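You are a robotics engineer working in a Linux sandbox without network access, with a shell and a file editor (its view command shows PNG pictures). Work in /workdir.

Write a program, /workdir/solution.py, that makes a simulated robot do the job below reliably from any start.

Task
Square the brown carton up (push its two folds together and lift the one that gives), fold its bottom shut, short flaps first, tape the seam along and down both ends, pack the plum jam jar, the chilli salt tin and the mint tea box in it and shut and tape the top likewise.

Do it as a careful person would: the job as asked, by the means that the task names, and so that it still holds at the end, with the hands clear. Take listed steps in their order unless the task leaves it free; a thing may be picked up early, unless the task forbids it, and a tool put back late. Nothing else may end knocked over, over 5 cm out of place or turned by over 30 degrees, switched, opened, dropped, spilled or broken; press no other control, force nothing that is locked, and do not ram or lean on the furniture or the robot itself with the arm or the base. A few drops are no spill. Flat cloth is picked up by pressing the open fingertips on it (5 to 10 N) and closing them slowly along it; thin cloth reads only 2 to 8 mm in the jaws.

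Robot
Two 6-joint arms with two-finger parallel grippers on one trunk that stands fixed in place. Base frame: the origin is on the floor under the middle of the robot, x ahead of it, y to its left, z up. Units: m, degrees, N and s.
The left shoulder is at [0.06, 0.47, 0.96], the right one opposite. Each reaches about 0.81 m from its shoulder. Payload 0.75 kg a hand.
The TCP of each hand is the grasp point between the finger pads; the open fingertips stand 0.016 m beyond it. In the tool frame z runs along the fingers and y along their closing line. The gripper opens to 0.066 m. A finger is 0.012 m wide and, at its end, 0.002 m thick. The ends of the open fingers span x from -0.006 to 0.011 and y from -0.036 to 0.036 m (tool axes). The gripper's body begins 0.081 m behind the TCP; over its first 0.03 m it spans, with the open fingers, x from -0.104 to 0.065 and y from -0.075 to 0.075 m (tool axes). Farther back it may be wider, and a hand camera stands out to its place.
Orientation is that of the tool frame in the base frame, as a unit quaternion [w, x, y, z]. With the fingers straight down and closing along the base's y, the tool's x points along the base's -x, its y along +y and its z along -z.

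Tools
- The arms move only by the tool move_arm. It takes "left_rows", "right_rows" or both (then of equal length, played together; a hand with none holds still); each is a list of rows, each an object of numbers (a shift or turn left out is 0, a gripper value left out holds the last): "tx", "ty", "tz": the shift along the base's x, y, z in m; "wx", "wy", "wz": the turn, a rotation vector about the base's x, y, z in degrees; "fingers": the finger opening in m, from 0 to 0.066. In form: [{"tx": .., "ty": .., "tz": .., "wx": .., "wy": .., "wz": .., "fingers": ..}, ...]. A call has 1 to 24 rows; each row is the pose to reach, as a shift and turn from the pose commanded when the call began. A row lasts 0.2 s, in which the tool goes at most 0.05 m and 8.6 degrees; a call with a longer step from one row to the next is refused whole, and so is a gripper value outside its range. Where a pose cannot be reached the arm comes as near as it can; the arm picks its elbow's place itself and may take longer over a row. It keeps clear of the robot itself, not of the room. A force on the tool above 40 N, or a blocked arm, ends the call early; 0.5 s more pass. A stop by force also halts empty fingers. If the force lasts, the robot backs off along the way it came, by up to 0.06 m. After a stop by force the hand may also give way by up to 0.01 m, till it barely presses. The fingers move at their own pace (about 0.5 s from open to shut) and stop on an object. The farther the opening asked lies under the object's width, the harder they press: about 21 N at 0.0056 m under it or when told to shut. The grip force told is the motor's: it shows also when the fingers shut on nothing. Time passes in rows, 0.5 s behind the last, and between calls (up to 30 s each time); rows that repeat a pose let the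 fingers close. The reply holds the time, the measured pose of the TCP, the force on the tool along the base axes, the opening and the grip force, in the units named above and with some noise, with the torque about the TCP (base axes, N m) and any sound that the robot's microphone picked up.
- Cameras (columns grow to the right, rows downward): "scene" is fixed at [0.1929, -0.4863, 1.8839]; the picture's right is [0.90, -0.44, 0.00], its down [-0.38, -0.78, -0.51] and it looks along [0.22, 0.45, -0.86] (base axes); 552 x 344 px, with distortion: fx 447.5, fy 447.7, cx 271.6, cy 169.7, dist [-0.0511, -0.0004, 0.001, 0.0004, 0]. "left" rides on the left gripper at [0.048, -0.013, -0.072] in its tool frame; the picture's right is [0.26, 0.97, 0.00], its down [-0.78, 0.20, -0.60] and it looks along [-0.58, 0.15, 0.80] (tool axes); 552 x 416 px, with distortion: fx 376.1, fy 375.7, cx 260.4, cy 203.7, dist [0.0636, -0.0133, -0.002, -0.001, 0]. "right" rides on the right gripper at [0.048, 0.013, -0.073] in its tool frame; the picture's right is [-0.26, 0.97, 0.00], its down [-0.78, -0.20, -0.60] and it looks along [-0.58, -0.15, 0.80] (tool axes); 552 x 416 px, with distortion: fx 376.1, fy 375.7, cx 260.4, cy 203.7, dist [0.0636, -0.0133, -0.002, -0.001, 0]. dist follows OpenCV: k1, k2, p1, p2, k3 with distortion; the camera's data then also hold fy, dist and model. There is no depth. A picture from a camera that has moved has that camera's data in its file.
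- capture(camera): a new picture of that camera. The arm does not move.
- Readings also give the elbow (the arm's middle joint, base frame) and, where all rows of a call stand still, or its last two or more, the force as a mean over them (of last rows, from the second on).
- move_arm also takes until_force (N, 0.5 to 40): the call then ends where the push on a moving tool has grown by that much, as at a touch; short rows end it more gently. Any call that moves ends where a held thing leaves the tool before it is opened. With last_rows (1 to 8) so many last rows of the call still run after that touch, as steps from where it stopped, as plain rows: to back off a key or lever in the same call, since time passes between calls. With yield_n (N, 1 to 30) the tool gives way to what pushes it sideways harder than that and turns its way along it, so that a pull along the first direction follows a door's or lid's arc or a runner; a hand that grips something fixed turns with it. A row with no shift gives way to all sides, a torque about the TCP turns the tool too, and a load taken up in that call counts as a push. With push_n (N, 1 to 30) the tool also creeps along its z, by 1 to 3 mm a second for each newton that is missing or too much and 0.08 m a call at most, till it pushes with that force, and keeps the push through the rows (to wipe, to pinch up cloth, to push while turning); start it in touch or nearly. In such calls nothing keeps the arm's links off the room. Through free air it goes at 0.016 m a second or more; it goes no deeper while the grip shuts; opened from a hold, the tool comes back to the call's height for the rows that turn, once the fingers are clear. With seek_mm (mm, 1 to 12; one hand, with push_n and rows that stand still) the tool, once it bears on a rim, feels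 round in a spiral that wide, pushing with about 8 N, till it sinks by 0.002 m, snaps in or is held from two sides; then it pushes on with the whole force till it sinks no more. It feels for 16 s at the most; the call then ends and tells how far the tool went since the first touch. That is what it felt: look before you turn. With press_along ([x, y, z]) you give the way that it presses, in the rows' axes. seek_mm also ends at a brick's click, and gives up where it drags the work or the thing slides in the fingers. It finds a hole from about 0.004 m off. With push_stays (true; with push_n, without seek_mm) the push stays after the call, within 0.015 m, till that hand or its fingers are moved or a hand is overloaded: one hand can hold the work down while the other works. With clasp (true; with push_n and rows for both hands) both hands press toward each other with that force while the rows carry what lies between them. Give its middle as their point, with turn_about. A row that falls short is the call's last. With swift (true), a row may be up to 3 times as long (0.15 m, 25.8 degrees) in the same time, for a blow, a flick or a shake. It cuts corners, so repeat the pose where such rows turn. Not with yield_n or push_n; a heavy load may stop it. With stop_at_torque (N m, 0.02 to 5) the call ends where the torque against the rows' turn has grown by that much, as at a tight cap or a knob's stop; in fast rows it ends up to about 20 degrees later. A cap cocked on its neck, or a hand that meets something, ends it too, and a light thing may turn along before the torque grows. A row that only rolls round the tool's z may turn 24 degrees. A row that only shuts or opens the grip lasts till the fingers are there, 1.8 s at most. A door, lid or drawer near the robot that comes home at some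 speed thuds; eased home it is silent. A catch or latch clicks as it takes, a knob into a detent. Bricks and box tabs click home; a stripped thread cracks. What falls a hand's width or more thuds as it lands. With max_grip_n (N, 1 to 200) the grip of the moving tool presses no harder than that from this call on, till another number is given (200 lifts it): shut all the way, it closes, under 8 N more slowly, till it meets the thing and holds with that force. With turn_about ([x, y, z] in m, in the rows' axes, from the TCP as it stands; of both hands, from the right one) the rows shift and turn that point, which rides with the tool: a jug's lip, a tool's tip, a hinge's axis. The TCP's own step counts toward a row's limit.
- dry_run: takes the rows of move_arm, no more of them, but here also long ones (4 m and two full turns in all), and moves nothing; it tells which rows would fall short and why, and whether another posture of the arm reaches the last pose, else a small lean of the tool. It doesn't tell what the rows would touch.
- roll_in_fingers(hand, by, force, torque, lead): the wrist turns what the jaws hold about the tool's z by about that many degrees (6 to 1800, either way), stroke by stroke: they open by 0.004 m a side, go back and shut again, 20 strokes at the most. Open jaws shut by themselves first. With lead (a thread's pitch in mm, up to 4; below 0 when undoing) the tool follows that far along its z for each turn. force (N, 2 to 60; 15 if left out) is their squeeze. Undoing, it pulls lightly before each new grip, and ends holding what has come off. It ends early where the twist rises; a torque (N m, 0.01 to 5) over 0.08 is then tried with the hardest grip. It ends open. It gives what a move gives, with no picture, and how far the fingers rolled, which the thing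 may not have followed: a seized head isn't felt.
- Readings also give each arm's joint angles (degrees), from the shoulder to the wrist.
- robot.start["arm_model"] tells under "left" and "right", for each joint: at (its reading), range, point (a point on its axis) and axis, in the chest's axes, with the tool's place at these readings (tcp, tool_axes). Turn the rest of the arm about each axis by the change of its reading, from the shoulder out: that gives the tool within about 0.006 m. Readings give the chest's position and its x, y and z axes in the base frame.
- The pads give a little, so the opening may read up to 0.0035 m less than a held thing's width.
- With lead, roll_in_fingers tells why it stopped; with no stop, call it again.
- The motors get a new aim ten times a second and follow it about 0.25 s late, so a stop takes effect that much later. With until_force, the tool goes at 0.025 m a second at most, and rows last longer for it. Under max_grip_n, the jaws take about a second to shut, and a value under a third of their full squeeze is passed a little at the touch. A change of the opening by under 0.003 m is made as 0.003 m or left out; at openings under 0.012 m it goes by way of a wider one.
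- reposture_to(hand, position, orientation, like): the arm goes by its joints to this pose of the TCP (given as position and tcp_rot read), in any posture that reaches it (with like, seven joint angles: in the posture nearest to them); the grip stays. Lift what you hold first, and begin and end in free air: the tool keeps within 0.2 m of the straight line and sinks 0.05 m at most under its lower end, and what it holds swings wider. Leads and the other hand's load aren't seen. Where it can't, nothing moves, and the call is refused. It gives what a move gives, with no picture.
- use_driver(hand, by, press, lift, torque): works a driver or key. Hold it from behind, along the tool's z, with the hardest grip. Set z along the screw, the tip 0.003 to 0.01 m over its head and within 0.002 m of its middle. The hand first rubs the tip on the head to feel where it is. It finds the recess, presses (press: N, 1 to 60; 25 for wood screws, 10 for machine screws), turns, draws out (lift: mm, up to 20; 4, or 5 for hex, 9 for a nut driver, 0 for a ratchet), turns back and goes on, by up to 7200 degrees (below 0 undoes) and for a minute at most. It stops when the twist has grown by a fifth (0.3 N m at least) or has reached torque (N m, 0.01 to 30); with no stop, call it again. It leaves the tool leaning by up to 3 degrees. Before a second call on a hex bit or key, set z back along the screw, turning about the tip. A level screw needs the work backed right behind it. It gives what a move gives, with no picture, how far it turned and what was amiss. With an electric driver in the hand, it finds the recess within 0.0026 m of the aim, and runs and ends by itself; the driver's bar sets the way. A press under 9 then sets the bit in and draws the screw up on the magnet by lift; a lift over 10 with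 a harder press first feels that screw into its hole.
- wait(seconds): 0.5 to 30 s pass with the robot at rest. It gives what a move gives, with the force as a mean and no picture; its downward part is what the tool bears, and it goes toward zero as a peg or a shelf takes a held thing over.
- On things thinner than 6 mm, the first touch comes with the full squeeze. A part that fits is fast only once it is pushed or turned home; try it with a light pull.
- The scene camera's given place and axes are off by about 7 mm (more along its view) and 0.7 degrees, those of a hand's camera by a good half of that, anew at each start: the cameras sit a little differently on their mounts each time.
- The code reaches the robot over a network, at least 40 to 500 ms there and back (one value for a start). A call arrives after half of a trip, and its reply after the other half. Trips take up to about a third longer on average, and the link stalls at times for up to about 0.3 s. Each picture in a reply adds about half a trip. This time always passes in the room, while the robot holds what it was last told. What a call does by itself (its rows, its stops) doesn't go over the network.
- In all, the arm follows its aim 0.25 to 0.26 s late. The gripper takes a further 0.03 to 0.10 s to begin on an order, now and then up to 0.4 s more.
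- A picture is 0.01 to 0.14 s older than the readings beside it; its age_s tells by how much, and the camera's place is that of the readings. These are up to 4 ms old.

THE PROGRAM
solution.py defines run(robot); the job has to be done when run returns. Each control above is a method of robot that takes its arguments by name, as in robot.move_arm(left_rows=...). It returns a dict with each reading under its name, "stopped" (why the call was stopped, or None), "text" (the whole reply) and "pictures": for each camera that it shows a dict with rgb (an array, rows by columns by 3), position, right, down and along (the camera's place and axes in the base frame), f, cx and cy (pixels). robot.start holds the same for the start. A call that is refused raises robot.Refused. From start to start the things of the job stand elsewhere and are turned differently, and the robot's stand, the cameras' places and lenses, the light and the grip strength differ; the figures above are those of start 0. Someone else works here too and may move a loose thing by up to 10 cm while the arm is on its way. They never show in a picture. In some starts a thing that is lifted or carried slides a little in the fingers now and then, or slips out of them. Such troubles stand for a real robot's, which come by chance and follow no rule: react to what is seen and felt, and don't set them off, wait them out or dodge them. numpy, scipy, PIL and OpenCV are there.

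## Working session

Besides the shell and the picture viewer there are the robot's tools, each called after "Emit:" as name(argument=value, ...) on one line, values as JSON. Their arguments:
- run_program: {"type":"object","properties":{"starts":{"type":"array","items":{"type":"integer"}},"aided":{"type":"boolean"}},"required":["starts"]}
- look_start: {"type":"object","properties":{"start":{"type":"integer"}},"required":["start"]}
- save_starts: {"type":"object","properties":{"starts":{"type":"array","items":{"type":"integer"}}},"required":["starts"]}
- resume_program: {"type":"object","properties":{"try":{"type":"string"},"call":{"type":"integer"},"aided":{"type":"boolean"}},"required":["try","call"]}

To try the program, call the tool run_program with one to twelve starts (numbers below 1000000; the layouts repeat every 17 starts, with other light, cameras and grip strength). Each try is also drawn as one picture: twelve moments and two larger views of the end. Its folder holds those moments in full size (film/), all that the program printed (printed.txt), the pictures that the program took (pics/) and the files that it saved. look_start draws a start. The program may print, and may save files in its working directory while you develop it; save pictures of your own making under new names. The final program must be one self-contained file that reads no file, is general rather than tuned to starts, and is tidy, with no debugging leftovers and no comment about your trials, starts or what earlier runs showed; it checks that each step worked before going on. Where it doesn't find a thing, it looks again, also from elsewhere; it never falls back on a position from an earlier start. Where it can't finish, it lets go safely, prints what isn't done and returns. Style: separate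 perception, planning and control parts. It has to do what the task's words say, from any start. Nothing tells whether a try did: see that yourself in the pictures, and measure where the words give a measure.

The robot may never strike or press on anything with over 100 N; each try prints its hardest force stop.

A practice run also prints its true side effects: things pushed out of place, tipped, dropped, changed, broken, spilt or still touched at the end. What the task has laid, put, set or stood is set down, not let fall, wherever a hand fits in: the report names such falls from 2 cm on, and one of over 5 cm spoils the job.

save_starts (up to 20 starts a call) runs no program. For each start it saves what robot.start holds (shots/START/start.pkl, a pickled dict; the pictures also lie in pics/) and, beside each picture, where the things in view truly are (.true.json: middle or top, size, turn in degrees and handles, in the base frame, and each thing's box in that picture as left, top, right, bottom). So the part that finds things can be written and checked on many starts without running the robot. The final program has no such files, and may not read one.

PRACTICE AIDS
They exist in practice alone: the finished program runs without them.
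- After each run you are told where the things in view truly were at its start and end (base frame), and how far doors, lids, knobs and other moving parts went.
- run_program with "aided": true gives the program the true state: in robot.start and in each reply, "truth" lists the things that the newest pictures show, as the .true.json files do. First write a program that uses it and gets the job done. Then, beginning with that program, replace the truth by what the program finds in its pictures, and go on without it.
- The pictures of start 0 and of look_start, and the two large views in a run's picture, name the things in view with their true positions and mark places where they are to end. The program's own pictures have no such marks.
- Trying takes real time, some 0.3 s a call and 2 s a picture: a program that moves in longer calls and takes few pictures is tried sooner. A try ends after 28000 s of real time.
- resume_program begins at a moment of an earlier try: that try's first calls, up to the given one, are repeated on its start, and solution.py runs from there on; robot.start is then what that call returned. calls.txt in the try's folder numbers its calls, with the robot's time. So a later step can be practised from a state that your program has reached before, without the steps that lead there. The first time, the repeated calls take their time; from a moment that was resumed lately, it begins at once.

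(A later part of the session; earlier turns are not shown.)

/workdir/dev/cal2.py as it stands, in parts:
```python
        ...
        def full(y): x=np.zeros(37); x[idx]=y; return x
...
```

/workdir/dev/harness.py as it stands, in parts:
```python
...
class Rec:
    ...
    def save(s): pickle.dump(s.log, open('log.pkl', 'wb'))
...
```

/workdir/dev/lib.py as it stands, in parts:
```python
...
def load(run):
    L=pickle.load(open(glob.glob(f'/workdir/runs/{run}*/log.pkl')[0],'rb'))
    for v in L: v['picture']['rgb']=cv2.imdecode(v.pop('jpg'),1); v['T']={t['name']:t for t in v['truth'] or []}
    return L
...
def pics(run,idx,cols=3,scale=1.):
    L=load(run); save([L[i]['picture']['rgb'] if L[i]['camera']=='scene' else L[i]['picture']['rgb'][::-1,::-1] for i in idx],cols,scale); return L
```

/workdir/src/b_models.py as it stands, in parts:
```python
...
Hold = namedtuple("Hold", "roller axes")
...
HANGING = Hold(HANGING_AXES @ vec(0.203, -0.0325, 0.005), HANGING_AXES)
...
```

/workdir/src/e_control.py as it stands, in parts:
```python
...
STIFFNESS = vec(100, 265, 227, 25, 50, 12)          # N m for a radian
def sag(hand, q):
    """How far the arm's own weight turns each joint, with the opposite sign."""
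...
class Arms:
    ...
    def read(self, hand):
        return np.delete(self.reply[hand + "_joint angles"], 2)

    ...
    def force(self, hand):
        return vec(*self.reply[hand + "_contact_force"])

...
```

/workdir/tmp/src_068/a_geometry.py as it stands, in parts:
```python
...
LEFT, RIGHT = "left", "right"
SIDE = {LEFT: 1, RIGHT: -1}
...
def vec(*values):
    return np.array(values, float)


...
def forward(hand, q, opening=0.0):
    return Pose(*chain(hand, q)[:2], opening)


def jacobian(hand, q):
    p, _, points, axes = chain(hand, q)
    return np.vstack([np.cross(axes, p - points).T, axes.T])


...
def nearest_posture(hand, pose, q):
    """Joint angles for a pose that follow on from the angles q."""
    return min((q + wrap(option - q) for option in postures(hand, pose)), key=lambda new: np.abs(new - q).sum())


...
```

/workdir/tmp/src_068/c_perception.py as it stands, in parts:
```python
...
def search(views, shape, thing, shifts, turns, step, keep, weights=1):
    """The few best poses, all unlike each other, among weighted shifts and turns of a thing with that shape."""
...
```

```bash
cd /workdir; cut -c1-200 runs/071_start9/dev.txt; python -c "
exec(open('dev/lib.py').read())
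pics('071',[0,1,2,6,7,8,12,13,14],3,0.85)"; grep -n -i "rip\|snap" runs/06[3-6]*/dev.txt | cut -c1-190 | head -30
```

```text
   right lack [1 -1 1] joint lack [-0.2463 -0.221   0.5474  3.7796 -1.3449  3.5648] [-0.73, 0.58, 0.04]
   177 CODE roll n1 L lack[-11 -5 1] F[1 -12 -2] w24   
   right lack [1 -1 1] joint lack [ 0.1452 -0.3893 -0.085   3.1917 -0.3232  3.0868] [-0.21, 0.25, -0.05]
   181 CODE roll n2 L lack[-9 -3 -2] F[2 -9 -1] w23   
   right lack [1 -1 1] joint lack [ 0.237  -0.2142  0.2656  2.1637  0.0162  1.6138] [-0.01, 0.09, -0.01]
   185 CODE roll n3 L lack[-0 2 3] F[-0 -3 -4] w22   
   right lack [1 -1 1] joint lack [-0.0935 -0.7385  0.7671  0.2984 -0.3646  0.7536] [0.1, -0.05, 0.01]
   189 CODE roll n4 L lack[-4 -1 0] F[0 2 -6] w22  | [382 21 864] -38.0 bot 3 [98 93 90 87] 
   right lack [1 -1 1] joint lack [ 0.1951 -0.2775  0.3604  0.464  -0.1046  0.3264] [0.08, 0.01, -0.04]
runs/063_start0/dev.txt:70:   95 stand_up:1664 grip n1 L lack[-1 1 2] F[-1 2 1] w2 R lack[-0 -2 -2] F[-1 -1 1] w3  | [476 152 819] -1.1 lying sh -0.7 [1 0 0 0]
runs/063_start0/dev.txt:74:   99 stand_up:1669 grip n1 L lack[-1 0 -1] F[2 -2 0] w40 R lack[-1 -0 2] F[-0 1 1] w40  | [350 3 862] -0.5 bottom up sh -0.9 [-0 -0 0 0]
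runs/063_start0/dev.txt:81:   109 bring_to_work:1680 grip n1 L lack[0 1 2] F[-1 -1 4] w2 R lack[-2 1 1] F[-0 0 3] w3  | [350 3 862] -0.5 bottom up sh -0.7 [-0 -0 0 0]
runs/063_start0/dev.txt:83:   111 bring_to_work:1684 grip n1 L lack[1 1 1] F[-0 0 0] w40 R lack[-0 -0 -0] F[0 0 1] w40  | [388 22 864] -39.7 bottom up sh -0.4 [-0 0 0 0]
runs/063_start0/dev.txt:121:   154 take_gun:1548 grip n1 L lack[-0 -2 2] F[-3 0 2] w22  
runs/063_start0/dev.txt:134:   ! 282.8 ['heard: rip']
runs/063_start0/dev.txt:136:   ! 283.8 ['heard: rip']
runs/063_start0/dev.txt:140:   ! 288.1 ['heard: rip']
runs/063_start0/dev.txt:145:   ! 296.6 ['heard: rip, rip']
runs/063_start0/dev.txt:150:   ! 304.7 ['heard: snap']
runs/063_start0/dev.txt:155:   ! 312.6 ['heard: rip']
runs/063_start0/dev.txt:159:   ! 318.1 ['heard: snap']
runs/063_start0/dev.txt:173:   195 put_gun:1577 grip n1 L lack[1 1 0] F[0 1 0] w50  
runs/063_start4/dev.txt:38:   53 take_gun:1548 grip n1 L lack[1 -1 1] F[-0 1 2] w22  | [397 -21 740] 3.4
runs/063_start4/dev.txt:50:   64 put_gun:1577 grip n1 L lack[1 0 -0] F[-0 0 -1] w50  | [397 -21 740] 3.4
runs/063_start4/dev.txt:94:   119 stand_up:1664 grip n1 L lack[-1 1 0] F[-1 1 3] w2 R lack[-1 -1 -2] F[-1 -4 2] w2  | [472 130 819] -1.3 lying sh -1.0 [1 1 0 0]
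runs/063_start4/dev.txt:98:   123 stand_up:1669 grip n1 L lack[-1 1 -3] F[2 -1 0] w40 R lack[-2 1 0] F[0 0 1] w40  | [342 -4 864] 1.3 bottom up sh 1.2 [-0 0 0 0]
runs/063_start4/dev.txt:105:   133 bring_to_work:1680 grip n1 L lack[1 -0 3] F[-1 3 0] w2 R lack[-1 0 1] F[0 0 3] w2  | [340 -4 864] 1.3 bottom up sh 1.0 [-0 -0 0 0]
runs/063_start4/dev.txt:107:   135 bring_to_work:1684 grip n1 L lack[-1 -1 2] F[-1 1 1] w40 R lack[-1 0 0] F[-0 -0 0] w40  | [385 19 864] -39.7 bottom up sh 0.2 [-0 0 0 0]
runs/063_start4/dev.txt:145:   178 take_gun:1548 grip n1 L lack[-0 0 1] F[1 -0 4] w22  | [390 14 864] -54.0 bottom up sh 2.6 [94 93 90 86]
runs/063_start4/dev.txt:159:   ! 302.4 ['heard: rip']
runs/063_start4/dev.txt:161:   ! 304.4 ['heard: rip']
runs/063_start4/dev.txt:163:   ! 305.4 ['heard: rip']
runs/063_start4/dev.txt:167:   ! 309.6 ['heard: rip']
runs/063_start4/dev.txt:172:   ! 318.0 ['heard: rip, rip, rip']
runs/063_start4/dev.txt:174:   ! 320.8 ['heard: rip, rip']
runs/063_start4/dev.txt:178:   ! 326.0 ['heard: rip']
runs/063_start4/dev.txt:183:   ! 333.8 ['heard: snap']
runs/063_start4/dev.txt:186:   ! 338.3 ['heard: rip']
runs/063_start4/dev.txt:192:   ! 348.0 ['heard: snap']
```

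View /workdir/tmp/m.png

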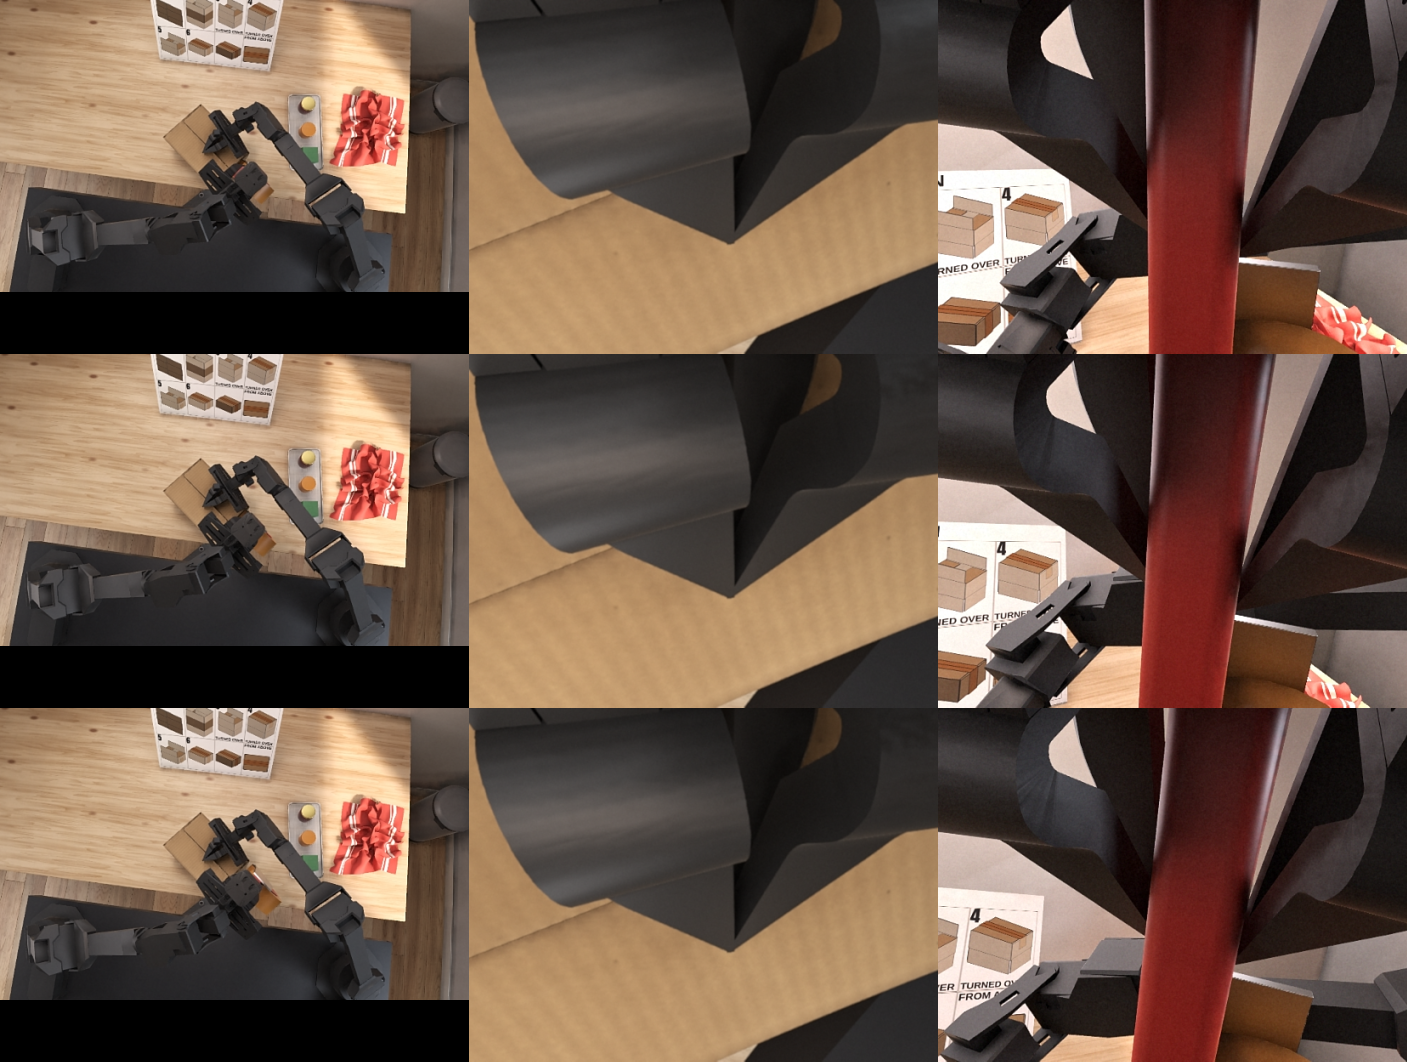

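```bash
cd /workdir; cat > dev/force.py <<'EOF'
exec(open('/workdir/dev/lib.py').read())
import re
def states(run):
    out={}
    for calls,where,text,reply in pickle.load(open(glob.glob(f'/workdir/runs/{run}*/states.pkl')[0],'rb')):
        if where=='.': out[calls]=(eval(text,dict(globals(),array=np.array,Hold=lambda **k: HANGING if 'swing' in k else Hold(**k))),reply)
    return out
if __name__=='__main__':
    run,a,b=sys.argv[1],int(sys.argv[2]),int(sys.argv[3])
    lines={int(l.split()[0]):l for l in open(glob.glob(f'/workdir/runs/{run}*/dev.txt')[0]) if re.match(r' +\d+ ',l)}
    for n,((d,arms,E),r) in states(run).items():
        if not a<=n<=b or 'L lack' not in lines[n]: continue
        arm=arms[LEFT]; q=np.delete(r['left_joint angles'],2); J=jacobian(LEFT,q); tau=J.T@np.r_[r['left_contact_force'],r['left_ft_torque']]
        qt=q+arm.offsets; P=forward(LEFT,qt); Jt=jacobian(LEFT,qt); w=-4*Z; tau0=Jt.T@np.r_[w,np.cross(P.R@arm.load.centre,w)]
        C=d['cartons'][0].axes; Jr=np.array([Jt.T@np.r_[f,np.cross(P.R@HANGING.roller,f)] for f in C.T]).T
        sig=vec(.35,3,1.5,.09,.12,.07); f=np.linalg.lstsq(Jr/sig[:,None],(tau-tau0)/sig,rcond=None)[0]
        tm=-np.radians(arm.goal-qt)*STIFFNESS-Jt.T@np.r_[arm.push,np.cross(P.R@arm.load.contact,arm.push)]
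        g=np.linalg.lstsq(Jr/sig[:,None],tm/sig,rcond=None)[0]
        m=re.search(r'TRUE.*tilt \d+',lines[n]); s=re.search('!.*',lines[n])
        print(n,'push',np.round(arm.push@C,1),'tau456',np.round((tau-tau0)[3:],2),'f',np.round(-f,1),'model',np.round(-g,1),'w%.1f'%(1000*r['left_gripper_width']),'g%.0f'%r['left_grip_force'],m and m[0],s[0] if s else '')
EOF
python dev/force.py 070 160 232; python dev/force.py 068 162 211
```

```text
160 push [0. 0. 0.] tau456 [ 0.15  0.92 -0.04] f [ 2.3 -0.5  0.3] model [-1.4 -0.3 -0.2] w21.8 g21 TRUE [-53 138 135] lean -26 tilt 89 
161 push [0. 0. 0.] tau456 [-0.29  0.33 -0.06] f [ 0.2 -1.   0.3] model [-0.2 -0.1 -2.3] w21.8 g21 TRUE [-48 -74 51] lean 0 tilt 90 
162 push [0. 0. 0.] tau456 [ 0.   -1.28 -0.08] f [-1.5  1.9 -4.3] model [ 0.3 -0.4 -1.4] w21.8 g21 TRUE [-49 -68 19] lean 0 tilt 89 
163 push [ 0.  0. -5.] tau456 [-0.65 -1.49 -0.14] f [-1.3  1.3 -9.1] model [ 0.8  0.5 -8.9] w21.8 g21 TRUE [-54 -68 10] lean 1 tilt 90 
164 push [ 0.  0. -5.] tau456 [-0.44 -1.62 -0.07] f [-1.5  1.8 -8.6] model [ 0.3  0.8 -7.2] w21.8 g21 TRUE [-57 -63 10] lean 1 tilt 89 
166 push [0. 0. 0.] tau456 [ 0.01  1.24 -0.04] f [ 2.5 -1.6  1.4] model [-2.5  0.1  3. ] w21.8 g21 TRUE [-38 -69 29] lean -0 tilt 89 
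167 push [0. 0. 0.] tau456 [-0.27  0.71 -0.11] f [ 1.1 -1.6  0.2] model [ 0.3 -0.2 -1.7] w21.8 g21 TRUE [5 -139 -41] lean -0 tilt 89 
168 push [0.  0.  0.5] tau456 [-0.17 -1.78 -0.06] f [-3.5  2.2 -2.3] model [ 1.4 -0.4 -2.5] w21.8 g21 TRUE [7 -134 -54] lean -0 tilt 89 
169 push [0.  5.3 0.5] tau456 [ 1.05 -2.43  0.5 ] f [-2.7  6.2 -3. ] model [  3.9   3.4 -10.4] w22.9 g21 TRUE [9 -121 -54] lean 1 tilt 90 
170 push [0.  5.3 0.5] tau456 [ 1.1  -0.16  0.49] f [1.2 2.9 0.1] model [  5.3   2.8 -11.5] w23.0 g21 TRUE [12 -121 -9] lean 2 tilt 91 !rip
171 push [0.  0.  0.5] tau456 [-0.11 -1.72 -0.07] f [-3.1  2.3 -2.7] model [-0.  -0.3 -1.4] w21.8 g20 TRUE [16 -131 -56] lean -1 tilt 92 !snap
172 push [-0.   6.6  0.6] tau456 [ 1.7  -2.94  0.78] f [-3.6  8.  -0.8] model [  4.    4.7 -12.3] w23.6 g21 TRUE [17 -122 -58] lean 2 tilt 92 
173 push [-0.   6.6  0.6] tau456 [1.61 0.87 0.62] f [4.  2.7 1.3] model [  5.9   3.8 -13.8] w24.3 g21 TRUE [16 -124 -12] lean 3 tilt 91 !rip
174 push [-0.  2.  2.] tau456 [ 0.16 -1.92  0.  ] f [-2.8  3.  -4. ] model [ 0.6  0.2 -1.7] w22.7 g21 TRUE [34 -122 -3] lean 3 tilt 97 
175 push [0. 0. 1.] tau456 [-0.02 -0.39 -0.02] f [-0.6  0.5 -0.8] model [-0.8 -0.2  1. ] w21.8 g20 TRUE [34 -124 6] lean 2 tilt 98 
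176 push [0. 0. 0.] tau456 [ 0.83 -1.99  0.28] f [-1.7  4.7 -5.1] model [ 2.1  1.3 -7.9] w21.8 g21 TRUE [21 -119 5] lean 2 tilt 96 
177 push [0.  1.5 0. ] tau456 [ 1.08 -2.27  0.41] f [-2.9  5.5 -2.7] model [ 2.   2.4 -8.1] w22.0 g21 TRUE [20 -117 9] lean 2 tilt 96 
178 push [-0.  3.  0.] tau456 [ 1.04 -2.23  0.26] f [-2.   5.4 -5.1] model [  3.4   2.4 -10. ] w22.1 g21 TRUE [27 -107 13] lean 2 tilt 97 
179 push [ 0.  0. -8.] tau456 [-0.55 -1.22 -0.18] f [  0.4   1.  -11.5] model [  2.    0.6 -12.4] w22.0 g21 TRUE [18 -104 12] lean 2 tilt 96 
184 push [ 0.  0. -3.] tau456 [-0.25 -0.27 -0.01] f [ 1.4  0.3 -6.9] model [-0.2  1.1 -5. ] w21.8 g21 TRUE [18 -101 11] lean 1 tilt 95 
185 push [ 0.  0. -8.] tau456 [-0.93 -2.48 -0.24] f [ -1.3   1.9 -16.7] model [ -0.3   1.2 -11.1] w22.0 g21 TRUE [18 -100 11] lean 1 tilt 95 
186 push [ 0.  0. -8.] tau456 [ 0.16 -1.88  0.14] f [ -1.4   0.9 -10.2] model [  1.    0.1 -10.4] w21.8 g21 TRUE [14 -7 11] lean 10 tilt 94 !snap
187 push [ 0.  0. -3.] tau456 [-0.42  0.92 -0.18] f [ 3.  -1.7 -3.6] model [-3.2  0.5 -0.5] w21.8 g21 TRUE [17 -87 11] lean -1 tilt 93 
188 push [  0.   0. -10.] tau456 [-0.83  0.41 -0.21] f [ 2.  -1.8 -6.2] model [-0.2  0.1 -9.3] w22.1 g21 TRUE [12 -88 11] lean -1 tilt 92 
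189 push [  0.   0. -10.] tau456 [ 0.18 -2.08  0.12] f [ -1.5   0.9 -11.7] model [  0.9   0.4 -11.2] w21.8 g21 TRUE [10 -7 10] lean 10 tilt 92 
190 push [ 0.  0. -3.] tau456 [-0.52  1.32 -0.24] f [ 3.9 -2.5 -3.5] model [-1.2 -0.  -2.3] w22.0 g21 TRUE [13 -90 11] lean 0 tilt 91 
191 push [  0.   0. -10.] tau456 [-1.26 -1.73 -0.45] f [ -0.5  -0.1 -14.5] model [-1.2  0.5 -9. ] w22.1 g21 TRUE [15 -90 11] lean -1 tilt 91 
192 push [  0.   0. -10.] tau456 [ 0.39 -2.27  0.06] f [ -2.1   1.6 -11. ] model [  1.8   0.1 -12.2] w21.8 g21 TRUE [8 -6 11] lean 10 tilt 90 
193 push [ 0.  0. -3.] tau456 [-0.66  1.1  -0.17] f [ 2.2 -2.6 -1.2] model [-1.7  0.1 -1.7] w21.8 g20 TRUE [-0 -88 11] lean -1 tilt 91 
194 push [  0.   0. -10.] tau456 [-1.1  -0.28 -0.33] f [ 1.2 -1.4 -9.9] model [  1.    0.3 -11.1] w22.1 g22 TRUE [0 -88 11] lean -2 tilt 91 
195 push [  0.   0. -10.] tau456 [ 0.2  -2.06  0.13] f [ -1.4   1.  -11.7] model [  1.    0.2 -10.7] w22.0 g21 TRUE [-2 -7 10] lean 10 tilt 91 
196 push [ 0.  0. -3.] tau456 [-0.1  -0.03  0.01] f [ 1.3 -0.5 -4.3] model [ 1.   0.1 -5.8] w21.8 g21 TRUE [1 -5 11] lean 10 tilt 90 
197 push [ 0.  0. -8.] tau456 [ 0.12 -1.16 -0.03] f [  0.5   0.2 -10.4] model [  1.2   0.  -10.5] w21.8 g21 TRUE [1 -5 10] lean 10 tilt 89 
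198 push [ 0.  0. -8.] tau456 [ 1.83 -0.82  0.47] f [  0.    1.1 -10.2] model [-0.6  1.  -3.8] w22.1 g21 TRUE [-2 75 11] lean 27 tilt 89 
199 push [ 0.  0. -8.] tau456 [ 1.72 -0.93  0.52] f [  0.2  -0.2 -11.9] model [-0.1  0.8 -4.5] w22.1 g21 TRUE [-2 79 11] lean 30 tilt 90 
200 push [ 0.  0. -3.] tau456 [-0.16  0.43 -0.05] f [ 2.2 -0.9 -3.2] model [-1.8  0.1 -1.2] w21.8 g21 TRUE [3 -0 11] lean 10 tilt 89 
201 push [  0.   0. -10.] tau456 [-0.17 -0.78 -0.05] f [ 1.2 -0.7 -9.9] model [  0.8  -0.4 -11.6] w21.8 g21 TRUE [1 0 10] lean 10 tilt 89 
202 push [  0.   0. -10.] tau456 [ 1.9  -1.08  0.5 ] f [ -0.1   0.7 -12.2] model [-1.3  0.7 -4.3] w22.7 g20 TRUE [-1 76 11] lean 28 tilt 89 
203 push [  0.   0. -10.] tau456 [ 2.37 -0.95  0.68] f [ -0.2   1.4 -12.5] model [-1.5  1.7 -2.6] w22.7 g21 TRUE [-0 76 11] lean 31 tilt 89 
204 push [ 0.  0. -3.] tau456 [-0.11  0.64 -0.09] f [ 2.5 -0.9 -2.5] model [-2.1  0.3  0. ] w21.8 g21 TRUE [9 -1 11] lean 10 tilt 89 
205 push [  0.   0. -10.] tau456 [ 0.04 -1.18 -0.06] f [ 0.2  0.1 -9.8] model [  1.   -0.4 -11.3] w21.8 g21 TRUE [10 -2 11] lean 10 tilt 89 
206 push [  0.   0. -10.] tau456 [ 1.76 -1.38  0.46] f [  0.2  -0.6 -14.6] model [-0.  -0.5 -8.4] w21.8 g21 TRUE [9 87 11] lean 25 tilt 90 
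207 push [  0.   0. -10.] tau456 [ 2.19 -1.27  0.55] f [ -0.9   0.9 -12.1] model [-1.6  0.9 -4.9] w22.0 g21 TRUE [9 88 11] lean 27 tilt 90 
208 push [ 0.  0. -3.] tau456 [-0.29  0.27 -0.16] f [ 1.6 -1.2 -3.2] model [-2.7  0.4  0.4] w21.8 g21 TRUE [-1 -1 11] lean 11 tilt 90 
209 push [  0.   0. -10.] tau456 [-0.23 -1.18 -0.  ] f [-0.1 -0.4 -9.5] model [  0.7  -0.4 -11.3] w21.8 g21 TRUE [-3 -1 11] lean 11 tilt 89 
210 push [  0.   0. -10.] tau456 [ 2.26 -1.48  0.6 ] f [ -0.7   0.8 -14. ] model [-2.6  1.7 -3.1] w22.0 g21 TRUE [-4 80 11] lean 26 tilt 90 
211 push [  0.   0. -10.] tau456 [ 2.48 -1.38  0.65] f [ -1.2   1.1 -13.1] model [-2.1  1.6 -4.1] w22.0 g21 TRUE [-3 83 11] lean 29 tilt 89 
214 push [ 0.   0.  -7.5] tau456 [1.93 0.43 0.57] f [ 1.5  1.7 -7.4] model [-0.9  1.8 -2.1] w22.0 g21 TRUE [-1 94 11] lean 35 tilt 89 
215 push [ 0.  0. -4.] tau456 [-0.6   0.91 -0.12] f [2.3 0.6 2.2] model [ 0.1 -0.4 -1.7] w21.8 g21 TRUE [1 120 -3] lean 40 tilt 89 
216 push [ 0.  0. -1.] tau456 [ 0.18 -0.04 -0.1 ] f [-0.8  0.9  0.5] model [-0.2  0.5 -0.9] w21.8 g21 TRUE [6 121 -6] lean 56 tilt 90 
217 push [0. 0. 0.] tau456 [-0.02 -0.1  -0.13] f [-0.1 -0.7 -0.1] model [-0.2  0.1 -1.2] w21.8 g20 TRUE [8 121 -13] lean 60 tilt 90 
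218 push [-0.  -6.5  0. ] tau456 [-0.33 -2.06 -0.61] f [-3.3 -5.4  0.9] model [ 0.1 -5.7 -3.3] w23.9 g21 TRUE [7 121 -23] lean 56 tilt 91 
219 push [-0.  -6.5  0. ] tau456 [-0.39 -0.6  -0.37] f [ 0.2 -3.9 -0.1] model [ 1.3 -5.5 -4.3] w24.3 g21 TRUE [-2 121 -61] lean 56 tilt 94 
220 push [0. 0. 0.] tau456 [-0.36 -0.16 -0.15] f [-0.2  0.2  1.4] model [-0.   0.1 -1.7] w24.1 g21 TRUE [-2 138 -36] lean 53 tilt 94 
221 push [ 0.  -8.1  0. ] tau456 [-0.77 -2.29 -0.84] f [-3.2 -6.7  1.7] model [ 0.5 -5.7 -2.8] w25.0 g21 TRUE [-9 122 -29] lean 54 tilt 95 
222 push [ 0.  -8.1  0. ] tau456 [-0.31 -0.82 -0.56] f [-0.  -5.5 -0.5] model [ 0.9 -6.1 -4.1] w25.4 g21 TRUE [-11 123 -65] lean 54 tilt 96 
223 push [0. 0. 0.] tau456 [-0.39 -0.4  -0.13] f [-0.6 -0.3  1.4] model [-1.3  1.4 -0.6] w25.0 g21 TRUE [-6 139 -40] lean 52 tilt 96 
224 push [ 0.  -8.1  0. ] tau456 [-0.88 -2.42 -0.83] f [-3.4 -6.8  2. ] model [-0.2 -4.8 -1.9] w25.4 g21 TRUE [-7 123 -33] lean 53 tilt 96 
225 push [ 0.  -8.1  0. ] tau456 [-0.22 -1.1  -0.59] f [-0.9 -5.5 -0.4] model [ 1.2 -5.6 -3.7] w25.7 g21 TRUE [-9 121 -65] lean 54 tilt 97 
226 push [0. 0. 0.] tau456 [-0.27 -0.42 -0.14] f [-0.8 -0.1  1.3] model [-0.7  0.  -1.5] w25.6 g20 TRUE [-21 147 -42] lean 50 tilt 97 
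227 push [ 0.  -8.1  0. ] tau456 [-0.74 -2.18 -0.83] f [-3.  -6.3  1.8] model [-0.4 -4.8 -2.1] w25.7 g21 TRUE [-23 122 -31] lean 53 tilt 97 
228 push [ 0.  -8.1  0. ] tau456 [-0.16 -0.91 -0.51] f [-0.5 -5.2 -0.6] model [ 0.9 -5.6 -3.9] w25.7 g21 TRUE [-24 124 -66] lean 53 tilt 97 
229 push [ 0.  -3.5 -1. ] tau456 [-0.27 -0.66 -0.23] f [-1.  -1.5  0.7] model [ 0.2 -1.6 -3.2] w25.6 g22 TRUE [-20 133 -73] lean 40 tilt 94 
230 push [ 0.  -3.5 -1. ] tau456 [-0.28 -1.74 -0.31] f [-1.9 -5.5 -2.7] model [ 1.1 -5.6 -7.4] w25.6 g21 TRUE [-14 146 -68] lean 33 tilt 92 
231 push [ 0.  -3.5 -1. ] tau456 [-0.58 -2.3  -0.5 ] f [-2.  -7.8 -5.3] model [  3.8  -8.7 -13.3] w25.6 g21 TRUE [-13 159 -64] lean 27 tilt 91 
232 push [ 0.  -3.5 -1. ] tau456 [-0.99 -2.26 -0.61] f [-1.5 -7.9 -6. ] model [  5.6 -10.  -19.1] w25.6 g21 TRUE [-11 169 -63] lean 21 tilt 90 
162 push [0. 0. 0.] tau456 [-0.14 -1.46 -0.09] f [-2.6  1.7 -3.7] model [-1.3  0.  -0.3] w21.8 g21 TRUE [-1 -136 -51] lean -0 tilt 89 
163 push [0. 0. 0.] tau456 [-0.06 -0.82 -0.1 ] f [-1.4  0.9 -2.3] model [-1.   0.1  1.3] w21.8 g20 TRUE [-4 -138 -48] lean 1 tilt 89 
164 push [0. 0. 0.] tau456 [ 0.07  1.01 -0.01] f [ 2.3 -1.1  0.9] model [ 1.   0.  -0.4] w21.8 g21 TRUE [-7 -140 -46] lean 1 tilt 89 
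165 push [0. 0. 0.] tau456 [0.02 0.43 0.02] f [ 1.2 -0.4 -0.3] model [ 0.4 -0.2 -2. ] w21.8 g22 TRUE [-2 -135 -44] lean 0 tilt 90 
166 push [-0.  5.  0.] tau456 [ 1.25 -1.94  0.45] f [-2.2  5.5 -2.6] model [  3.8   3.6 -11.8] w22.7 g21 TRUE [-3 -122 -48] lean 1 tilt 90 !rip
167 push [-0.  5.  1.] tau456 [1.14 0.41 0.39] f [ 2.9  2.6 -1.5] model [  3.7   3.3 -11.3] w22.9 g21 TRUE [-2 -119 -0] lean 2 tilt 90 !rip
168 push [0. 3. 2.] tau456 [-0.03  1.   -0.  ] f [ 2.4 -1.   0.3] model [ 1.3  0.3 -3.1] w22.0 g21 TRUE [5 -97 12] lean -3 tilt 91 
169 push [0. 0. 2.] tau456 [-0.2   1.64 -0.02] f [ 2.5 -2.4  4.3] model [-2.3 -0.5  5.2] w21.8 g21 TRUE [2 -118 27] lean 1 tilt 90 
170 push [0. 2. 0.] tau456 [-0.01 -1.63 -0.02] f [-3.   1.9 -3.7] model [ 0.5  0.  -0.2] w21.8 g21 TRUE [1 -89 21] lean -2 tilt 90 
171 push [ 0.  2. -8.] tau456 [-0.32 -1.81 -0.09] f [-2.5  1.8 -8.6] model [ 2.2  0.5 -9.1] w21.8 g21 TRUE [-5 -78 11] lean -1 tilt 89 !rip
175 push [ 0.  0. -3.] tau456 [-0.07  1.41 -0.07] f [ 4.3 -1.2 -2.6] model [ 0.5 -0.2 -1.9] w21.8 g21 TRUE [3 -88 10] lean -0 tilt 90 
177 push [ 0.  0. -8.] tau456 [-1.06  0.45 -0.37] f [ 1.9 -2.5 -6.4] model [-1.6 -0.5 -0.9] w21.8 g20 TRUE [3 -88 10] lean -0 tilt 90 !rip
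179 push [ 0.  0. -8.] tau456 [ 0.28 -1.37 -0.02] f [-2.4  0.1 -4.8] model [ 1.1 -0.3 -8.3] w21.8 g21 TRUE [2 22 10] lean 12 tilt 90 !rip, rip, rip, rip
181 push [ 0.  0. -8.] tau456 [1.4  0.36 0.33] f [ 1.3  1.4 -6. ] model [ 1.2  0.6 -5.6] w21.8 g21 TRUE [1 89 11] lean 27 tilt 90 !rip, rip
187 push [ 0.  0. -7.] tau456 [1.3  0.88 0.39] f [ 1.7  2.4 -3.6] model [-0.8  1.2 -3.4] w21.8 g22 TRUE [4 98 10] lean 34 tilt 90 !rip
189 push [ 0.  0. -4.] tau456 [-0.16  1.2  -0.03] f [2.3 2.  2.1] model [ 0.2 -0.1 -1.7] w21.8 g21 TRUE [3 117 4] lean 40 tilt 90 
191 push [ 0.  0. -2.] tau456 [-0.19  1.43 -0.15] f [2.6 2.5 2. ] model [ 0.3  0.1 -1.7] w21.8 g21 TRUE [5 122 4] lean 49 tilt 90 
193 push [ 0.  0. -1.] tau456 [-0.16  1.3  -0.04] f [2.4 2.8 1.3] model [ 0.3  0.4 -1.6] w21.8 g21 TRUE [7 122 -6] lean 60 tilt 91 
195 push [-0. -3.  0.] tau456 [-0.64 -2.06 -0.32] f [-2.8 -6.4 -0.2] model [ 0.9 -3.8 -3.3] w22.1 g22 TRUE [10 120 -10] lean 59 tilt 91 
197 push [ 0. -5.  0.] tau456 [-0.52 -2.1  -0.43] f [-3.6 -5.2  0.5] model [ 1.2 -4.8 -4. ] w23.2 g21 TRUE [9 120 -12] lean 57 tilt 90 
199 push [-0. -7.  0.] tau456 [-0.88 -2.65 -0.62] f [-3.6 -9.2 -0.2] model [ 1.3 -6.8 -4.4] w23.6 g21 TRUE [4 121 -11] lean 57 tilt 92 !rip
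201 push [-0. -7.  0.] tau456 [-0.9  -0.52 -0.58] f [ 0.6 -5.1  0.6] model [ 1.2 -6.8 -4.8] w23.8 g21 TRUE [3 120 -27] lean 57 tilt 93 !rip
203 push [-0. -7.  0.] tau456 [-0.27 -0.75 -0.42] f [-0.3 -5.  -0.9] model [ 2.4 -6.8 -5.5] w23.8 g21 TRUE [3 120 -43] lean 57 tilt 93 !rip
205 push [ 0.  -3.5 -1. ] tau456 [ 0.02 -1.75 -0.14] f [-3.3 -3.4 -0.5] model [ 0.6 -1.6 -3.3] w23.8 g21 TRUE [1 119 -58] lean 48 tilt 92 
207 push [ 0.  -3.5 -1. ] tau456 [-0.17 -1.69 -0.08] f [-2.4 -4.5 -2. ] model [ 0.8 -2.5 -4.6] w23.8 g20 TRUE [4 121 -56] lean 40 tilt 92 
209 push [ 0.  -3.5 -1. ] tau456 [-0.33 -1.81 -0.26] f [-3.2 -3.7 -0.7] model [ 2.2 -3.3 -6.7] w23.8 g22 TRUE [4 124 -54] lean 33 tilt 91 !snap
211 push [0. 0. 0.] tau456 [-0.26  1.3  -0.07] f [2.2 2.4 2.9] model [ 1.3  0.  -3.5] w23.8 g21 TRUE [5 163 -52] lean 30 tilt 92 
```

```bash
cd /workdir; cat > tmp/k.py <<'EOF'
__name__='x'; exec(open('/workdir/dev/force.py').read())
import matplotlib; matplotlib.use('Agg'); import matplotlib.pyplot as plt
fig,ax=plt.subplots(2,3,figsize=(14,8))
for run in ('070','068'):
  D=[];T=[]
  for n,((d,arms,E),r) in states(run).items():
    arm=arms[LEFT]; q=np.delete(r['left_joint angles'],2); tau=jacobian(LEFT,q).T@np.r_[r['left_contact_force'],r['left_ft_torque']]
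    qc=nearest_posture(LEFT,arm.sent,q); D.append(qc-q-sag(LEFT,arm.goal)); T.append(tau)
    if run=='070' and 167<=n<=179: print(n,np.round(D[-1],1),np.round(tau,2),'lack',np.round(arm.goal-q-arm.offsets,1))
  D=np.array(D);T=np.array(T)
  for k in range(6): ax.flat[k].plot(D[:,k],T[:,k],'.'); ax.flat[k].grid(True)
plt.savefig('tmp/m.png')
EOF
python tmp/k.py
```

```text
Traceback (most recent call last):
  File "/workdir/tmp/k.py", line 2, in <module>
    import matplotlib; matplotlib.use('Agg'); import matplotlib.pyplot as plt
    ^^^^^^^^^^^^^^^^^
ModuleNotFoundError: No module named 'matplotlib'
```

```bash
cd /workdir; cat > tmp/k.py <<'EOF'
__name__='x'; exec(open('/workdir/dev/force.py').read())
D=[];T=[]
for run in ('070','068'):
  for n,((d,arms,E),r) in states(run).items():
    arm=arms[LEFT]; q=np.delete(r['left_joint angles'],2); tau=jacobian(LEFT,q).T@np.r_[r['left_contact_force'],r['left_ft_torque']]
    qc=nearest_posture(LEFT,arm.sent,q); D.append(qc-q-sag(LEFT,arm.goal)); T.append(tau)
    if run=='070' and 167<=n<=179: print(n,np.round(D[-1],1),np.round(tau,2),'lack',np.round(arm.goal-q-arm.offsets,1), np.round(q))
D=np.array(D);T=np.array(T)
for k in range(6):
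    p=np.polyfit(np.radians(D[:,k]),T[:,k],1); print(k+1,p,np.std(T[:,k]-np.polyval(p,np.radians(D[:,k]))),np.corrcoef(D[:,k],T[:,k])[0,1])
EOF
python tmp/k.py
```

```text
167 [-0.3  0.  -0.1 -0.1 -0.3  0.5] [-0.54  2.53  2.1   0.03  1.1  -0.1 ] lack [-0.1 -0.1 -0.1  0.4 -0.   0.1] [ 76.  40.  33. -21.  74.  42.]
168 [-0.2 -2.2  1.  -0.7 -0.9  0.8] [ 0.36  2.49  0.02  0.13 -1.39 -0.06] lack [-0.  -0.9  1.   0.3 -0.3  0.5] [ 75.  38.  39. -21.  70.  43.]
169 [-2.1 -1.7  0.7 -1.8 -0.2 -1. ] [ 2.77  1.44 -1.03  1.39 -2.06  0.52] lack [-0.2 -0.5  0.5  2.5 -0.9  2.9] [ 74.  35.  45. -23.  68.  40.]
170 [-2.  -0.5  0.6 -1.7 -0.5 -0.8] [1.89 2.36 1.35 1.42 0.25 0.5 ] lack [-0.1 -0.6  1.2  2.7 -1.2  3.2] [ 74.  39.  29. -22.  78.  36.]
171 [ 0.3 -1.9  0.5 -0.3 -0.5  0.6] [ 0.51  2.24 -0.07  0.19 -1.33 -0.06] lack [ 0.1 -0.7  0.5  0.7  0.1  0.3] [ 75.  38.  40. -22.  69.  43.]
172 [-2.6 -1.8  0.6 -2.   0.2 -1.6] [ 3.57  2.1  -0.98  2.05 -2.57  0.8 ] lack [-0.3 -0.6  0.4  3.2 -0.8  3.2] [ 74.  35.  45. -24.  68.  40.]
173 [-2.5 -0.1 -0.1 -1.5 -0.3 -1.3] [2.48 3.45 2.66 1.95 1.27 0.63] lack [-0.2 -0.2  0.5  3.8 -1.3  3.6] [ 74.  39.  30. -23.  78.  35.]
174 [-0.4 -1.7  0.4 -0.6 -0.6  0.3] [ 1.16  1.93 -0.13  0.47 -1.47  0.01] lack [ 0.4 -0.2  0.5  1.9 -0.2  1.9] [ 74.  37.  31. -22.  75.  37.]
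175 [-0.1 -1.8 -0.1 -0.2 -0.6  0.2] [ 0.21  2.97  1.54  0.26  0.09 -0.02] lack [ 0.1 -0.4 -0.   0.4  0.2  0.6] [ 74.  36.  32. -20.  74.  37.]
176 [-1.3 -1.7 -0.  -0.4  0.1 -0.6] [ 2.4   1.8  -0.2   1.09 -1.53  0.27] lack [-1.1 -0.4  0.  -0.1  0.5 -0.3] [ 73.  35.  32. -18.  76.  36.]
177 [-1.7 -1.3 -0.3 -1.1  0.4 -1.2] [ 2.36  2.09 -0.3   1.34 -1.81  0.41] lack [-1.  -0.  -0.3  0.3  0.5  0.1] [ 73.  35.  32. -19.  76.  36.]
178 [-1.8 -1.1  0.2 -1.3  0.1 -0.7] [ 2.66  1.09 -0.76  1.32 -1.78  0.27] lack [-0.6  0.2  0.1  1.3 -0.1  1.6] [ 72.  35.  32. -20.  77.  35.]
179 [-0.7  0.7  0.9  0.7  0.3  0.9] [ 0.78 -3.06 -2.06 -0.31 -0.77 -0.18] lack [-0.5  0.7  0.1 -0.4  0.   0.3] [ 72.  35.  32. -18.  78.  36.]
1 [-77.457  -0.023] 0.5543423084215668 -0.9328687837130186
2 [-97.77    0.063] 1.8655772581683046 -0.6901631414053434
3 [-128.963   -0.135] 1.1515831132456915 -0.8072388668758871
4 [-32.727   0.049] 0.6159243459345721 -0.709901210372206
5 [-51.806  -0.109] 1.1148115650654156 -0.3140497902611511
6 [-12.478  -0.044] 0.23259261115678548 -0.6944687972070968
```

```bash
cd /workdir; cat > tmp/k.py <<'EOF'
__name__='x'; exec(open('/workdir/dev/force.py').read())
from scipy.optimize import least_squares
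for hand in SIDE:
  D=[];T=[];W=[];N=[]
  for run in ('070','068','069','071'):
    last=None
    for n,((d,arms,E),r) in states(run).items():
      arm=arms[hand]; q=np.delete(r[hand+'_joint angles'],2); tau=jacobian(hand,q).T@np.r_[r[hand+'_contact_force'],r[hand+'_ft_torque']]
      if last is not None and np.abs(q-last).max()>.3:
        qc=nearest_posture(hand,arm.sent,q); D.append(qc-q-sag(hand,arm.goal)); T.append(tau); W.append(np.clip((q-last)/.3,-1,1)); N.append((run,n))
      last=q
  D=np.array(D);T=np.array(T);W=np.array(W)
  for k in range(6):
    A=np.c_[np.radians(D[:,k]),W[:,k],np.ones(len(D))]
    p=least_squares(lambda p:A@p-T[:,k],np.zeros(3),loss='soft_l1',f_scale=.1).x
    B=np.c_[T[:,k],W[:,k],np.ones(len(D))]; s=least_squares(lambda p:B@p-D[:,k],np.zeros(3),loss='soft_l1',f_scale=.1).x
    print(hand,k+1,len(D),'K,fr,0',p,'res %.2f'%np.median(abs(A@p-T[:,k])),'inverse K %.0f'%(57.3/s[0]),s[1:], 'range %.1f'%np.ptp(D[:,k]))
  if hand==LEFT:
    for k in (3,5):
      im=np.full((400,500,3),255,'u1'); sc=(60,70) if k==3 else (60,200)
      cv2.line(im,(250,0),(250,400),(200,200,200));cv2.line(im,(0,200),(500,200),(200,200,200))
      for d,t,w in zip(D[:,k],T[:,k],W[:,k]): cv2.circle(im,(int(250+d*sc[0]),int(200-t*sc[1])),3,(int(127+127*w),0,int(127-127*w)),-1)
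      ims=[im] if k==3 else ims+[im]
    save(ims,2)
EOF
python tmp/k.py
```

```text
left 1 153 K,fr,0 [-78.121   0.103  -0.011] res 0.32 inverse K -94 [ 0.16  -0.005] range 6.9
left 2 153 K,fr,0 [-134.354    1.338   -0.076] res 0.82 inverse K -242 [ 0.713 -0.094] range 4.0
left 3 153 K,fr,0 [-122.108    0.208    0.09 ] res 0.69 inverse K -261 [ 0.281 -0.026] range 3.3
left 4 153 K,fr,0 [-49.699   0.145   0.011] res 0.21 inverse K -64 [0.18  0.017] range 7.3
left 5 153 K,fr,0 [-61.52    0.725  -0.064] res 0.71 inverse K -316 [0.216 0.089] range 2.4
left 6 153 K,fr,0 [-19.401   0.012  -0.005] res 0.09 inverse K -30 [0.177 0.067] range 7.8
right 1 29 K,fr,0 [-99.308   0.467   0.09 ] res 0.40 inverse K -127 [0.302 0.123] range 2.6
right 2 29 K,fr,0 [-221.97     2.191    0.431] res 0.83 inverse K -321 [0.667 0.156] range 3.5
right 3 29 K,fr,0 [-126.39     0.245   -0.679] res 0.46 inverse K -369 [ 0.371 -0.136] range 2.3
right 4 29 K,fr,0 [-54.581   0.126  -0.049] res 0.22 inverse K -60 [ 0.164 -0.074] range 4.3
right 5 29 K,fr,0 [-102.901    0.394   -0.293] res 0.36 inverse K -167 [ 0.19  -0.114] range 1.9
right 6 29 K,fr,0 [-3.26  -0.027  0.011] res 0.02 inverse K -31 [0.183 0.19 ] range 1.1
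```

View /workdir/tmp/m.png

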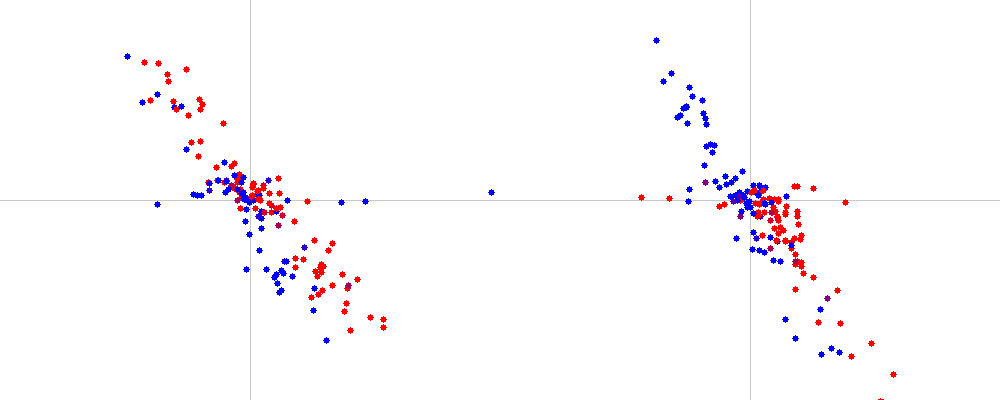

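```bash
cd /workdir; cat dev/fitk.py; sed -n 1,60p dev/mock2.py | head -80
```

```text
import sys,pickle; sys.path.insert(0,'/workdir/dev')
from kin import *
np.set_printoptions(precision=3,suppress=True,linewidth=200)
def greg(h,q):
    p,R,pts,ax=fk(h,q,True); G=V(0,0,9.81); cols=[]
    s=SIDE[h]; R2=Rz(-s*q[0])@Ry(q[1])
    def col(pt,n): return np.array([ax[j]@np.cross(pt-pts[j],G) if j<n else 0 for j in range(6)])
    def dcol(d,n): return np.array([ax[j]@np.cross(d,G) if j<n else 0 for j in range(6)])
    return np.array([dcol(R2[:,2],2),dcol(R2[:,0],2),dcol(unit(pts[3]-pts[2]),3),dcol(R[:,2],6),dcol(R[:,0],6)]).T
if __name__=='__main__':
  L=[r for r in pickle.load(open(f'/workdir/runs/011_start9/log.pkl','rb')) if 't' in r][3:]
  E=[];T=[];G=[]
  for r in L:
    for h in SIDE:
        q=q6(r,h); qc=ik(h,*r['cmd'][h],flip=q[4]<0)
        E.append(np.radians(qc-q)); T.append(-jac(h,q).T@np.r_[r[h+'_contact_force'],r[h+'_ft_torque']]); G.append(greg(h,q))
  E,T,G=map(np.array,(E,T,G))
  for j in range(6):
    A=np.c_[T[:,j],G[:,j]]; x=np.linalg.lstsq(A,E[:,j],rcond=1e-6)[0]
    print(j,'Kp %.1f'%(1/x[0]),'g/Kp deg',np.degrees(x[1:])*9.81,'res deg %.3f of %.3f'%(np.degrees(np.std(E[:,j]-A@x)),np.degrees(np.std(E[:,j]))),'free tau std %.2f'%np.std(T[:30:2,j]))
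class Mock:
    class Refused(Exception): pass
    def __init__(s,n):
        s.start=start(n); s.start['truth']=list(truths(n).values()); s.r=dict(s.start)
        s.q={h:np.delete(s.r[h+'_joint angles'],2) for h in SIDE}; s.cmd={h:forward(h,s.q[h]+sag(h,s.q[h])) for h in SIDE}; s.w={h:OPEN for h in SIDE}
    def rep(s,dt):
        s.r=dict(s.r,t=s.r['t']+dt,stopped=None,text='t:')
        for h in SIDE:
            q=s.q[h]-sag(h,s.q[h]); s.r[h+'_joint angles']=list(np.insert(q,2,0)); s.r[h+'_gripper_width']=s.w[h]
        return s.r
    def move_arm(s,**k):
        for h in SIDE:
            o=s.cmd[h]
            for r in k.get(h+'_rows') or []:
                c=Pose(o.p+vec(r['tx'],r['ty'],r['tz']),from_rotvec([r['wx'],r['wy'],r['wz']])@o.R,0); assert 0<=r['fingers']<=.066
                assert np.linalg.norm(c.p-s.cmd[h].p)<.05 and np.linalg.norm(to_rotvec(c.R@s.cmd[h].R.T))<8.6
                s.cmd[h]=c; q=nearest_posture(h,c,s.q[h]); s.w[h]=r['fingers']
                if np.abs(q-s.q[h]).max()>20: print('MOCK: jump',h,s.q[h].round(),q.round())
                s.q[h]=q
        n=len(k.get('left_rows') or k.get('right_rows')); assert n<=24
        return s.rep(.2*n+.6)
    def reposture_to(s,hand,position,orientation,like):
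        w,x,y,z=orientation; s.cmd[hand]=Pose(vec(*position),Rotation.from_quat([x,y,z,w]).as_matrix(),0); s.q[hand]=nearest_posture(hand,s.cmd[hand],np.delete(like,2))
        return s.rep(2)
    def wait(s,seconds): return s.rep(seconds)
    def capture(s,camera): s.rep(.3); return {'pictures':{camera:s.start['pictures'][camera]},'truth':s.r.get('truth')}
```

```bash
cd /workdir; cat dev/m1.py; cat dev/m1_extra.py | head -30
```

```text
exec(open('/workdir/dev/lib.py').read()); exec(open('/workdir/dev/mock2.py').read())
import inspect, traceback
def stack(): return [f.function for f in inspect.stack(0)]
class Mock3(Mock):
    def __init__(s,n): super().__init__(n); s.held={h:0 for h in SIDE}; s.worst={}; s.job=None; s.calls=0
    def move_arm(s,**k):
        st=stack(); name=next((f for f in st[1:] if hasattr(Job,f) and f not in('travel','roll','approach','approach_carton','step_aside','__init__')),'?')+('/t' if 'travel' in st else '')
        if 'max_grip_n' in k:
            if 'take_gun' in st: s.held[LEFT]=.021
            elif 'pack' in st: s.held[RIGHT]=.05
        n=len(k.get('left_rows') or k.get('right_rows')); assert n<=24
        o=dict(s.cmd)
        for i in range(n):
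            for h in SIDE:
                if not k.get(h+'_rows'): continue
                r=k[h+'_rows'][i]
                c=Pose(o[h].p+vec(r['tx'],r['ty'],r['tz']),from_rotvec([r['wx'],r['wy'],r['wz']])@o[h].R,0); assert 0<=r['fingers']<=.066
                assert np.linalg.norm(c.p-s.cmd[h].p)<.05 and np.linalg.norm(to_rotvec(c.R@s.cmd[h].R.T))<8.6
                s.cmd[h]=c; q=nearest_posture(h,c,s.q[h])
                if r['fingers']>s.held[h]: s.held[h]=0
                s.w[h]=max(r['fingers'],s.held[h])
                if np.abs(q-s.q[h]).max()>20: print('  jump',name,h,s.q[h].round(),q.round())
                s.q[h]=q
            s.check(name)
        s.calls+=1
        r=s.rep(.2*n+.6); r['text']='heard: rip rip snap'; return r
    def check(s,name):
        j=s.job; P={h:np.concatenate(arm_parts(h,s.q[h]-sag(h,s.q[h]),s.w[h],j.arms.arm[h].load.parts)) for h in SIDE}
        d={'hands':cKDTree(P[LEFT]).query(P[RIGHT],distance_upper_bound=.05)[0].min()}
        for h in SIDE:
            d['deck'+h[0]]=box_distance(P[h],ROOM[1]).min(); d['back'+h[0]]=box_distance(P[h],LEAFLET).min(); d['joint'+h[0]]=joint_margin(s.q[h])/400
            if j.gun is not None:
                if not j.hold and 'gun' not in name: d['gun'+h[0]]=clearance([P[h]],j.gun.boxes())
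                if j.things and 'pack' not in name: d['things'+h[0]]=clearance([P[h]],[b for t in j.things.values() for b in t.boxes()])
                if 'gun' in name or 'pack' in name or 'check' in name: d['carton'+h[0]]=clearance([P[h]],j.carton.boxes())
        for k,v in d.items():
            if v<s.worst.get((name,k),.012): s.worst[name,k]=v
class MJob(Job):
    def survey(s):
        T=truths(s.n); s.travel(both(lambda h:PARKED)); s.cartons=[true_flat(T)]; s.gun=true_gun(T); ti=true_items(T); s.things={i:ti[i.name] for i in ITEMS}
    def locate(s,name,find,guesses,hands,spare): return guesses[0]
find_roller=lambda v,r,a:(r,1); find_seam=lambda v,c:(c,1); find_bare=lambda v,c:{}
_fs=find_standing; find_standing=lambda views,thing,radius:(thing,1)
Eyes.view=lambda s,name,hiding=0:None
if os.path.exists('/workdir/dev/m1_extra.py'): exec(open('/workdir/dev/m1_extra.py').read())
for n in map(int,sys.argv[1:]):
    r=Mock3(n); j=MJob(r); j.n=n; r.job=j; t=time.time(); times=[]
    try:
        for name,step in j.steps(): step(); times.append(round(r.r['t']))
    except Exception as e:
        print(n,'FAIL',name,repr(e),[f'{f.name}:{f.lineno}' for f in traceback.extract_tb(e.__traceback__)][1:])
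    print(n,'t',times,'calls',r.calls,'cpu %.0f'%(time.time()-t),{f'{a}:{b}':round(v*1000) for (a,b),v in r.worst.items()})
_read=Arms.read
Arms.read=lambda s,h: s.arm[h].goal-s.arm[h].offsets if hasattr(s,'arm') else _read(s,h)
_fr=find_route
def find_route(hand,body,end,boxes,other):
    r=_fr(hand,body,end,boxes,other)
    if r is None:
        for nm,q in(('start',body.q),('end',end)):
            P=[body_points(hand,body._replace(q=q))]
            print('   ',hand,nm,q.round(),forward(hand,q).p,'other',round(other.query(P[0])[0].min()*1000),[(i,round(clearance(P,[b])*1000)) for i,b in enumerate(boxes) if clearance(P,[b])<.025])
    return r
if os.environ.get('W'):
    w=eval(os.environ['W']); WORK=replace(WORK,centre=vec(w[0],w[1],WORK.centre[2]),yaw=w[2])
```

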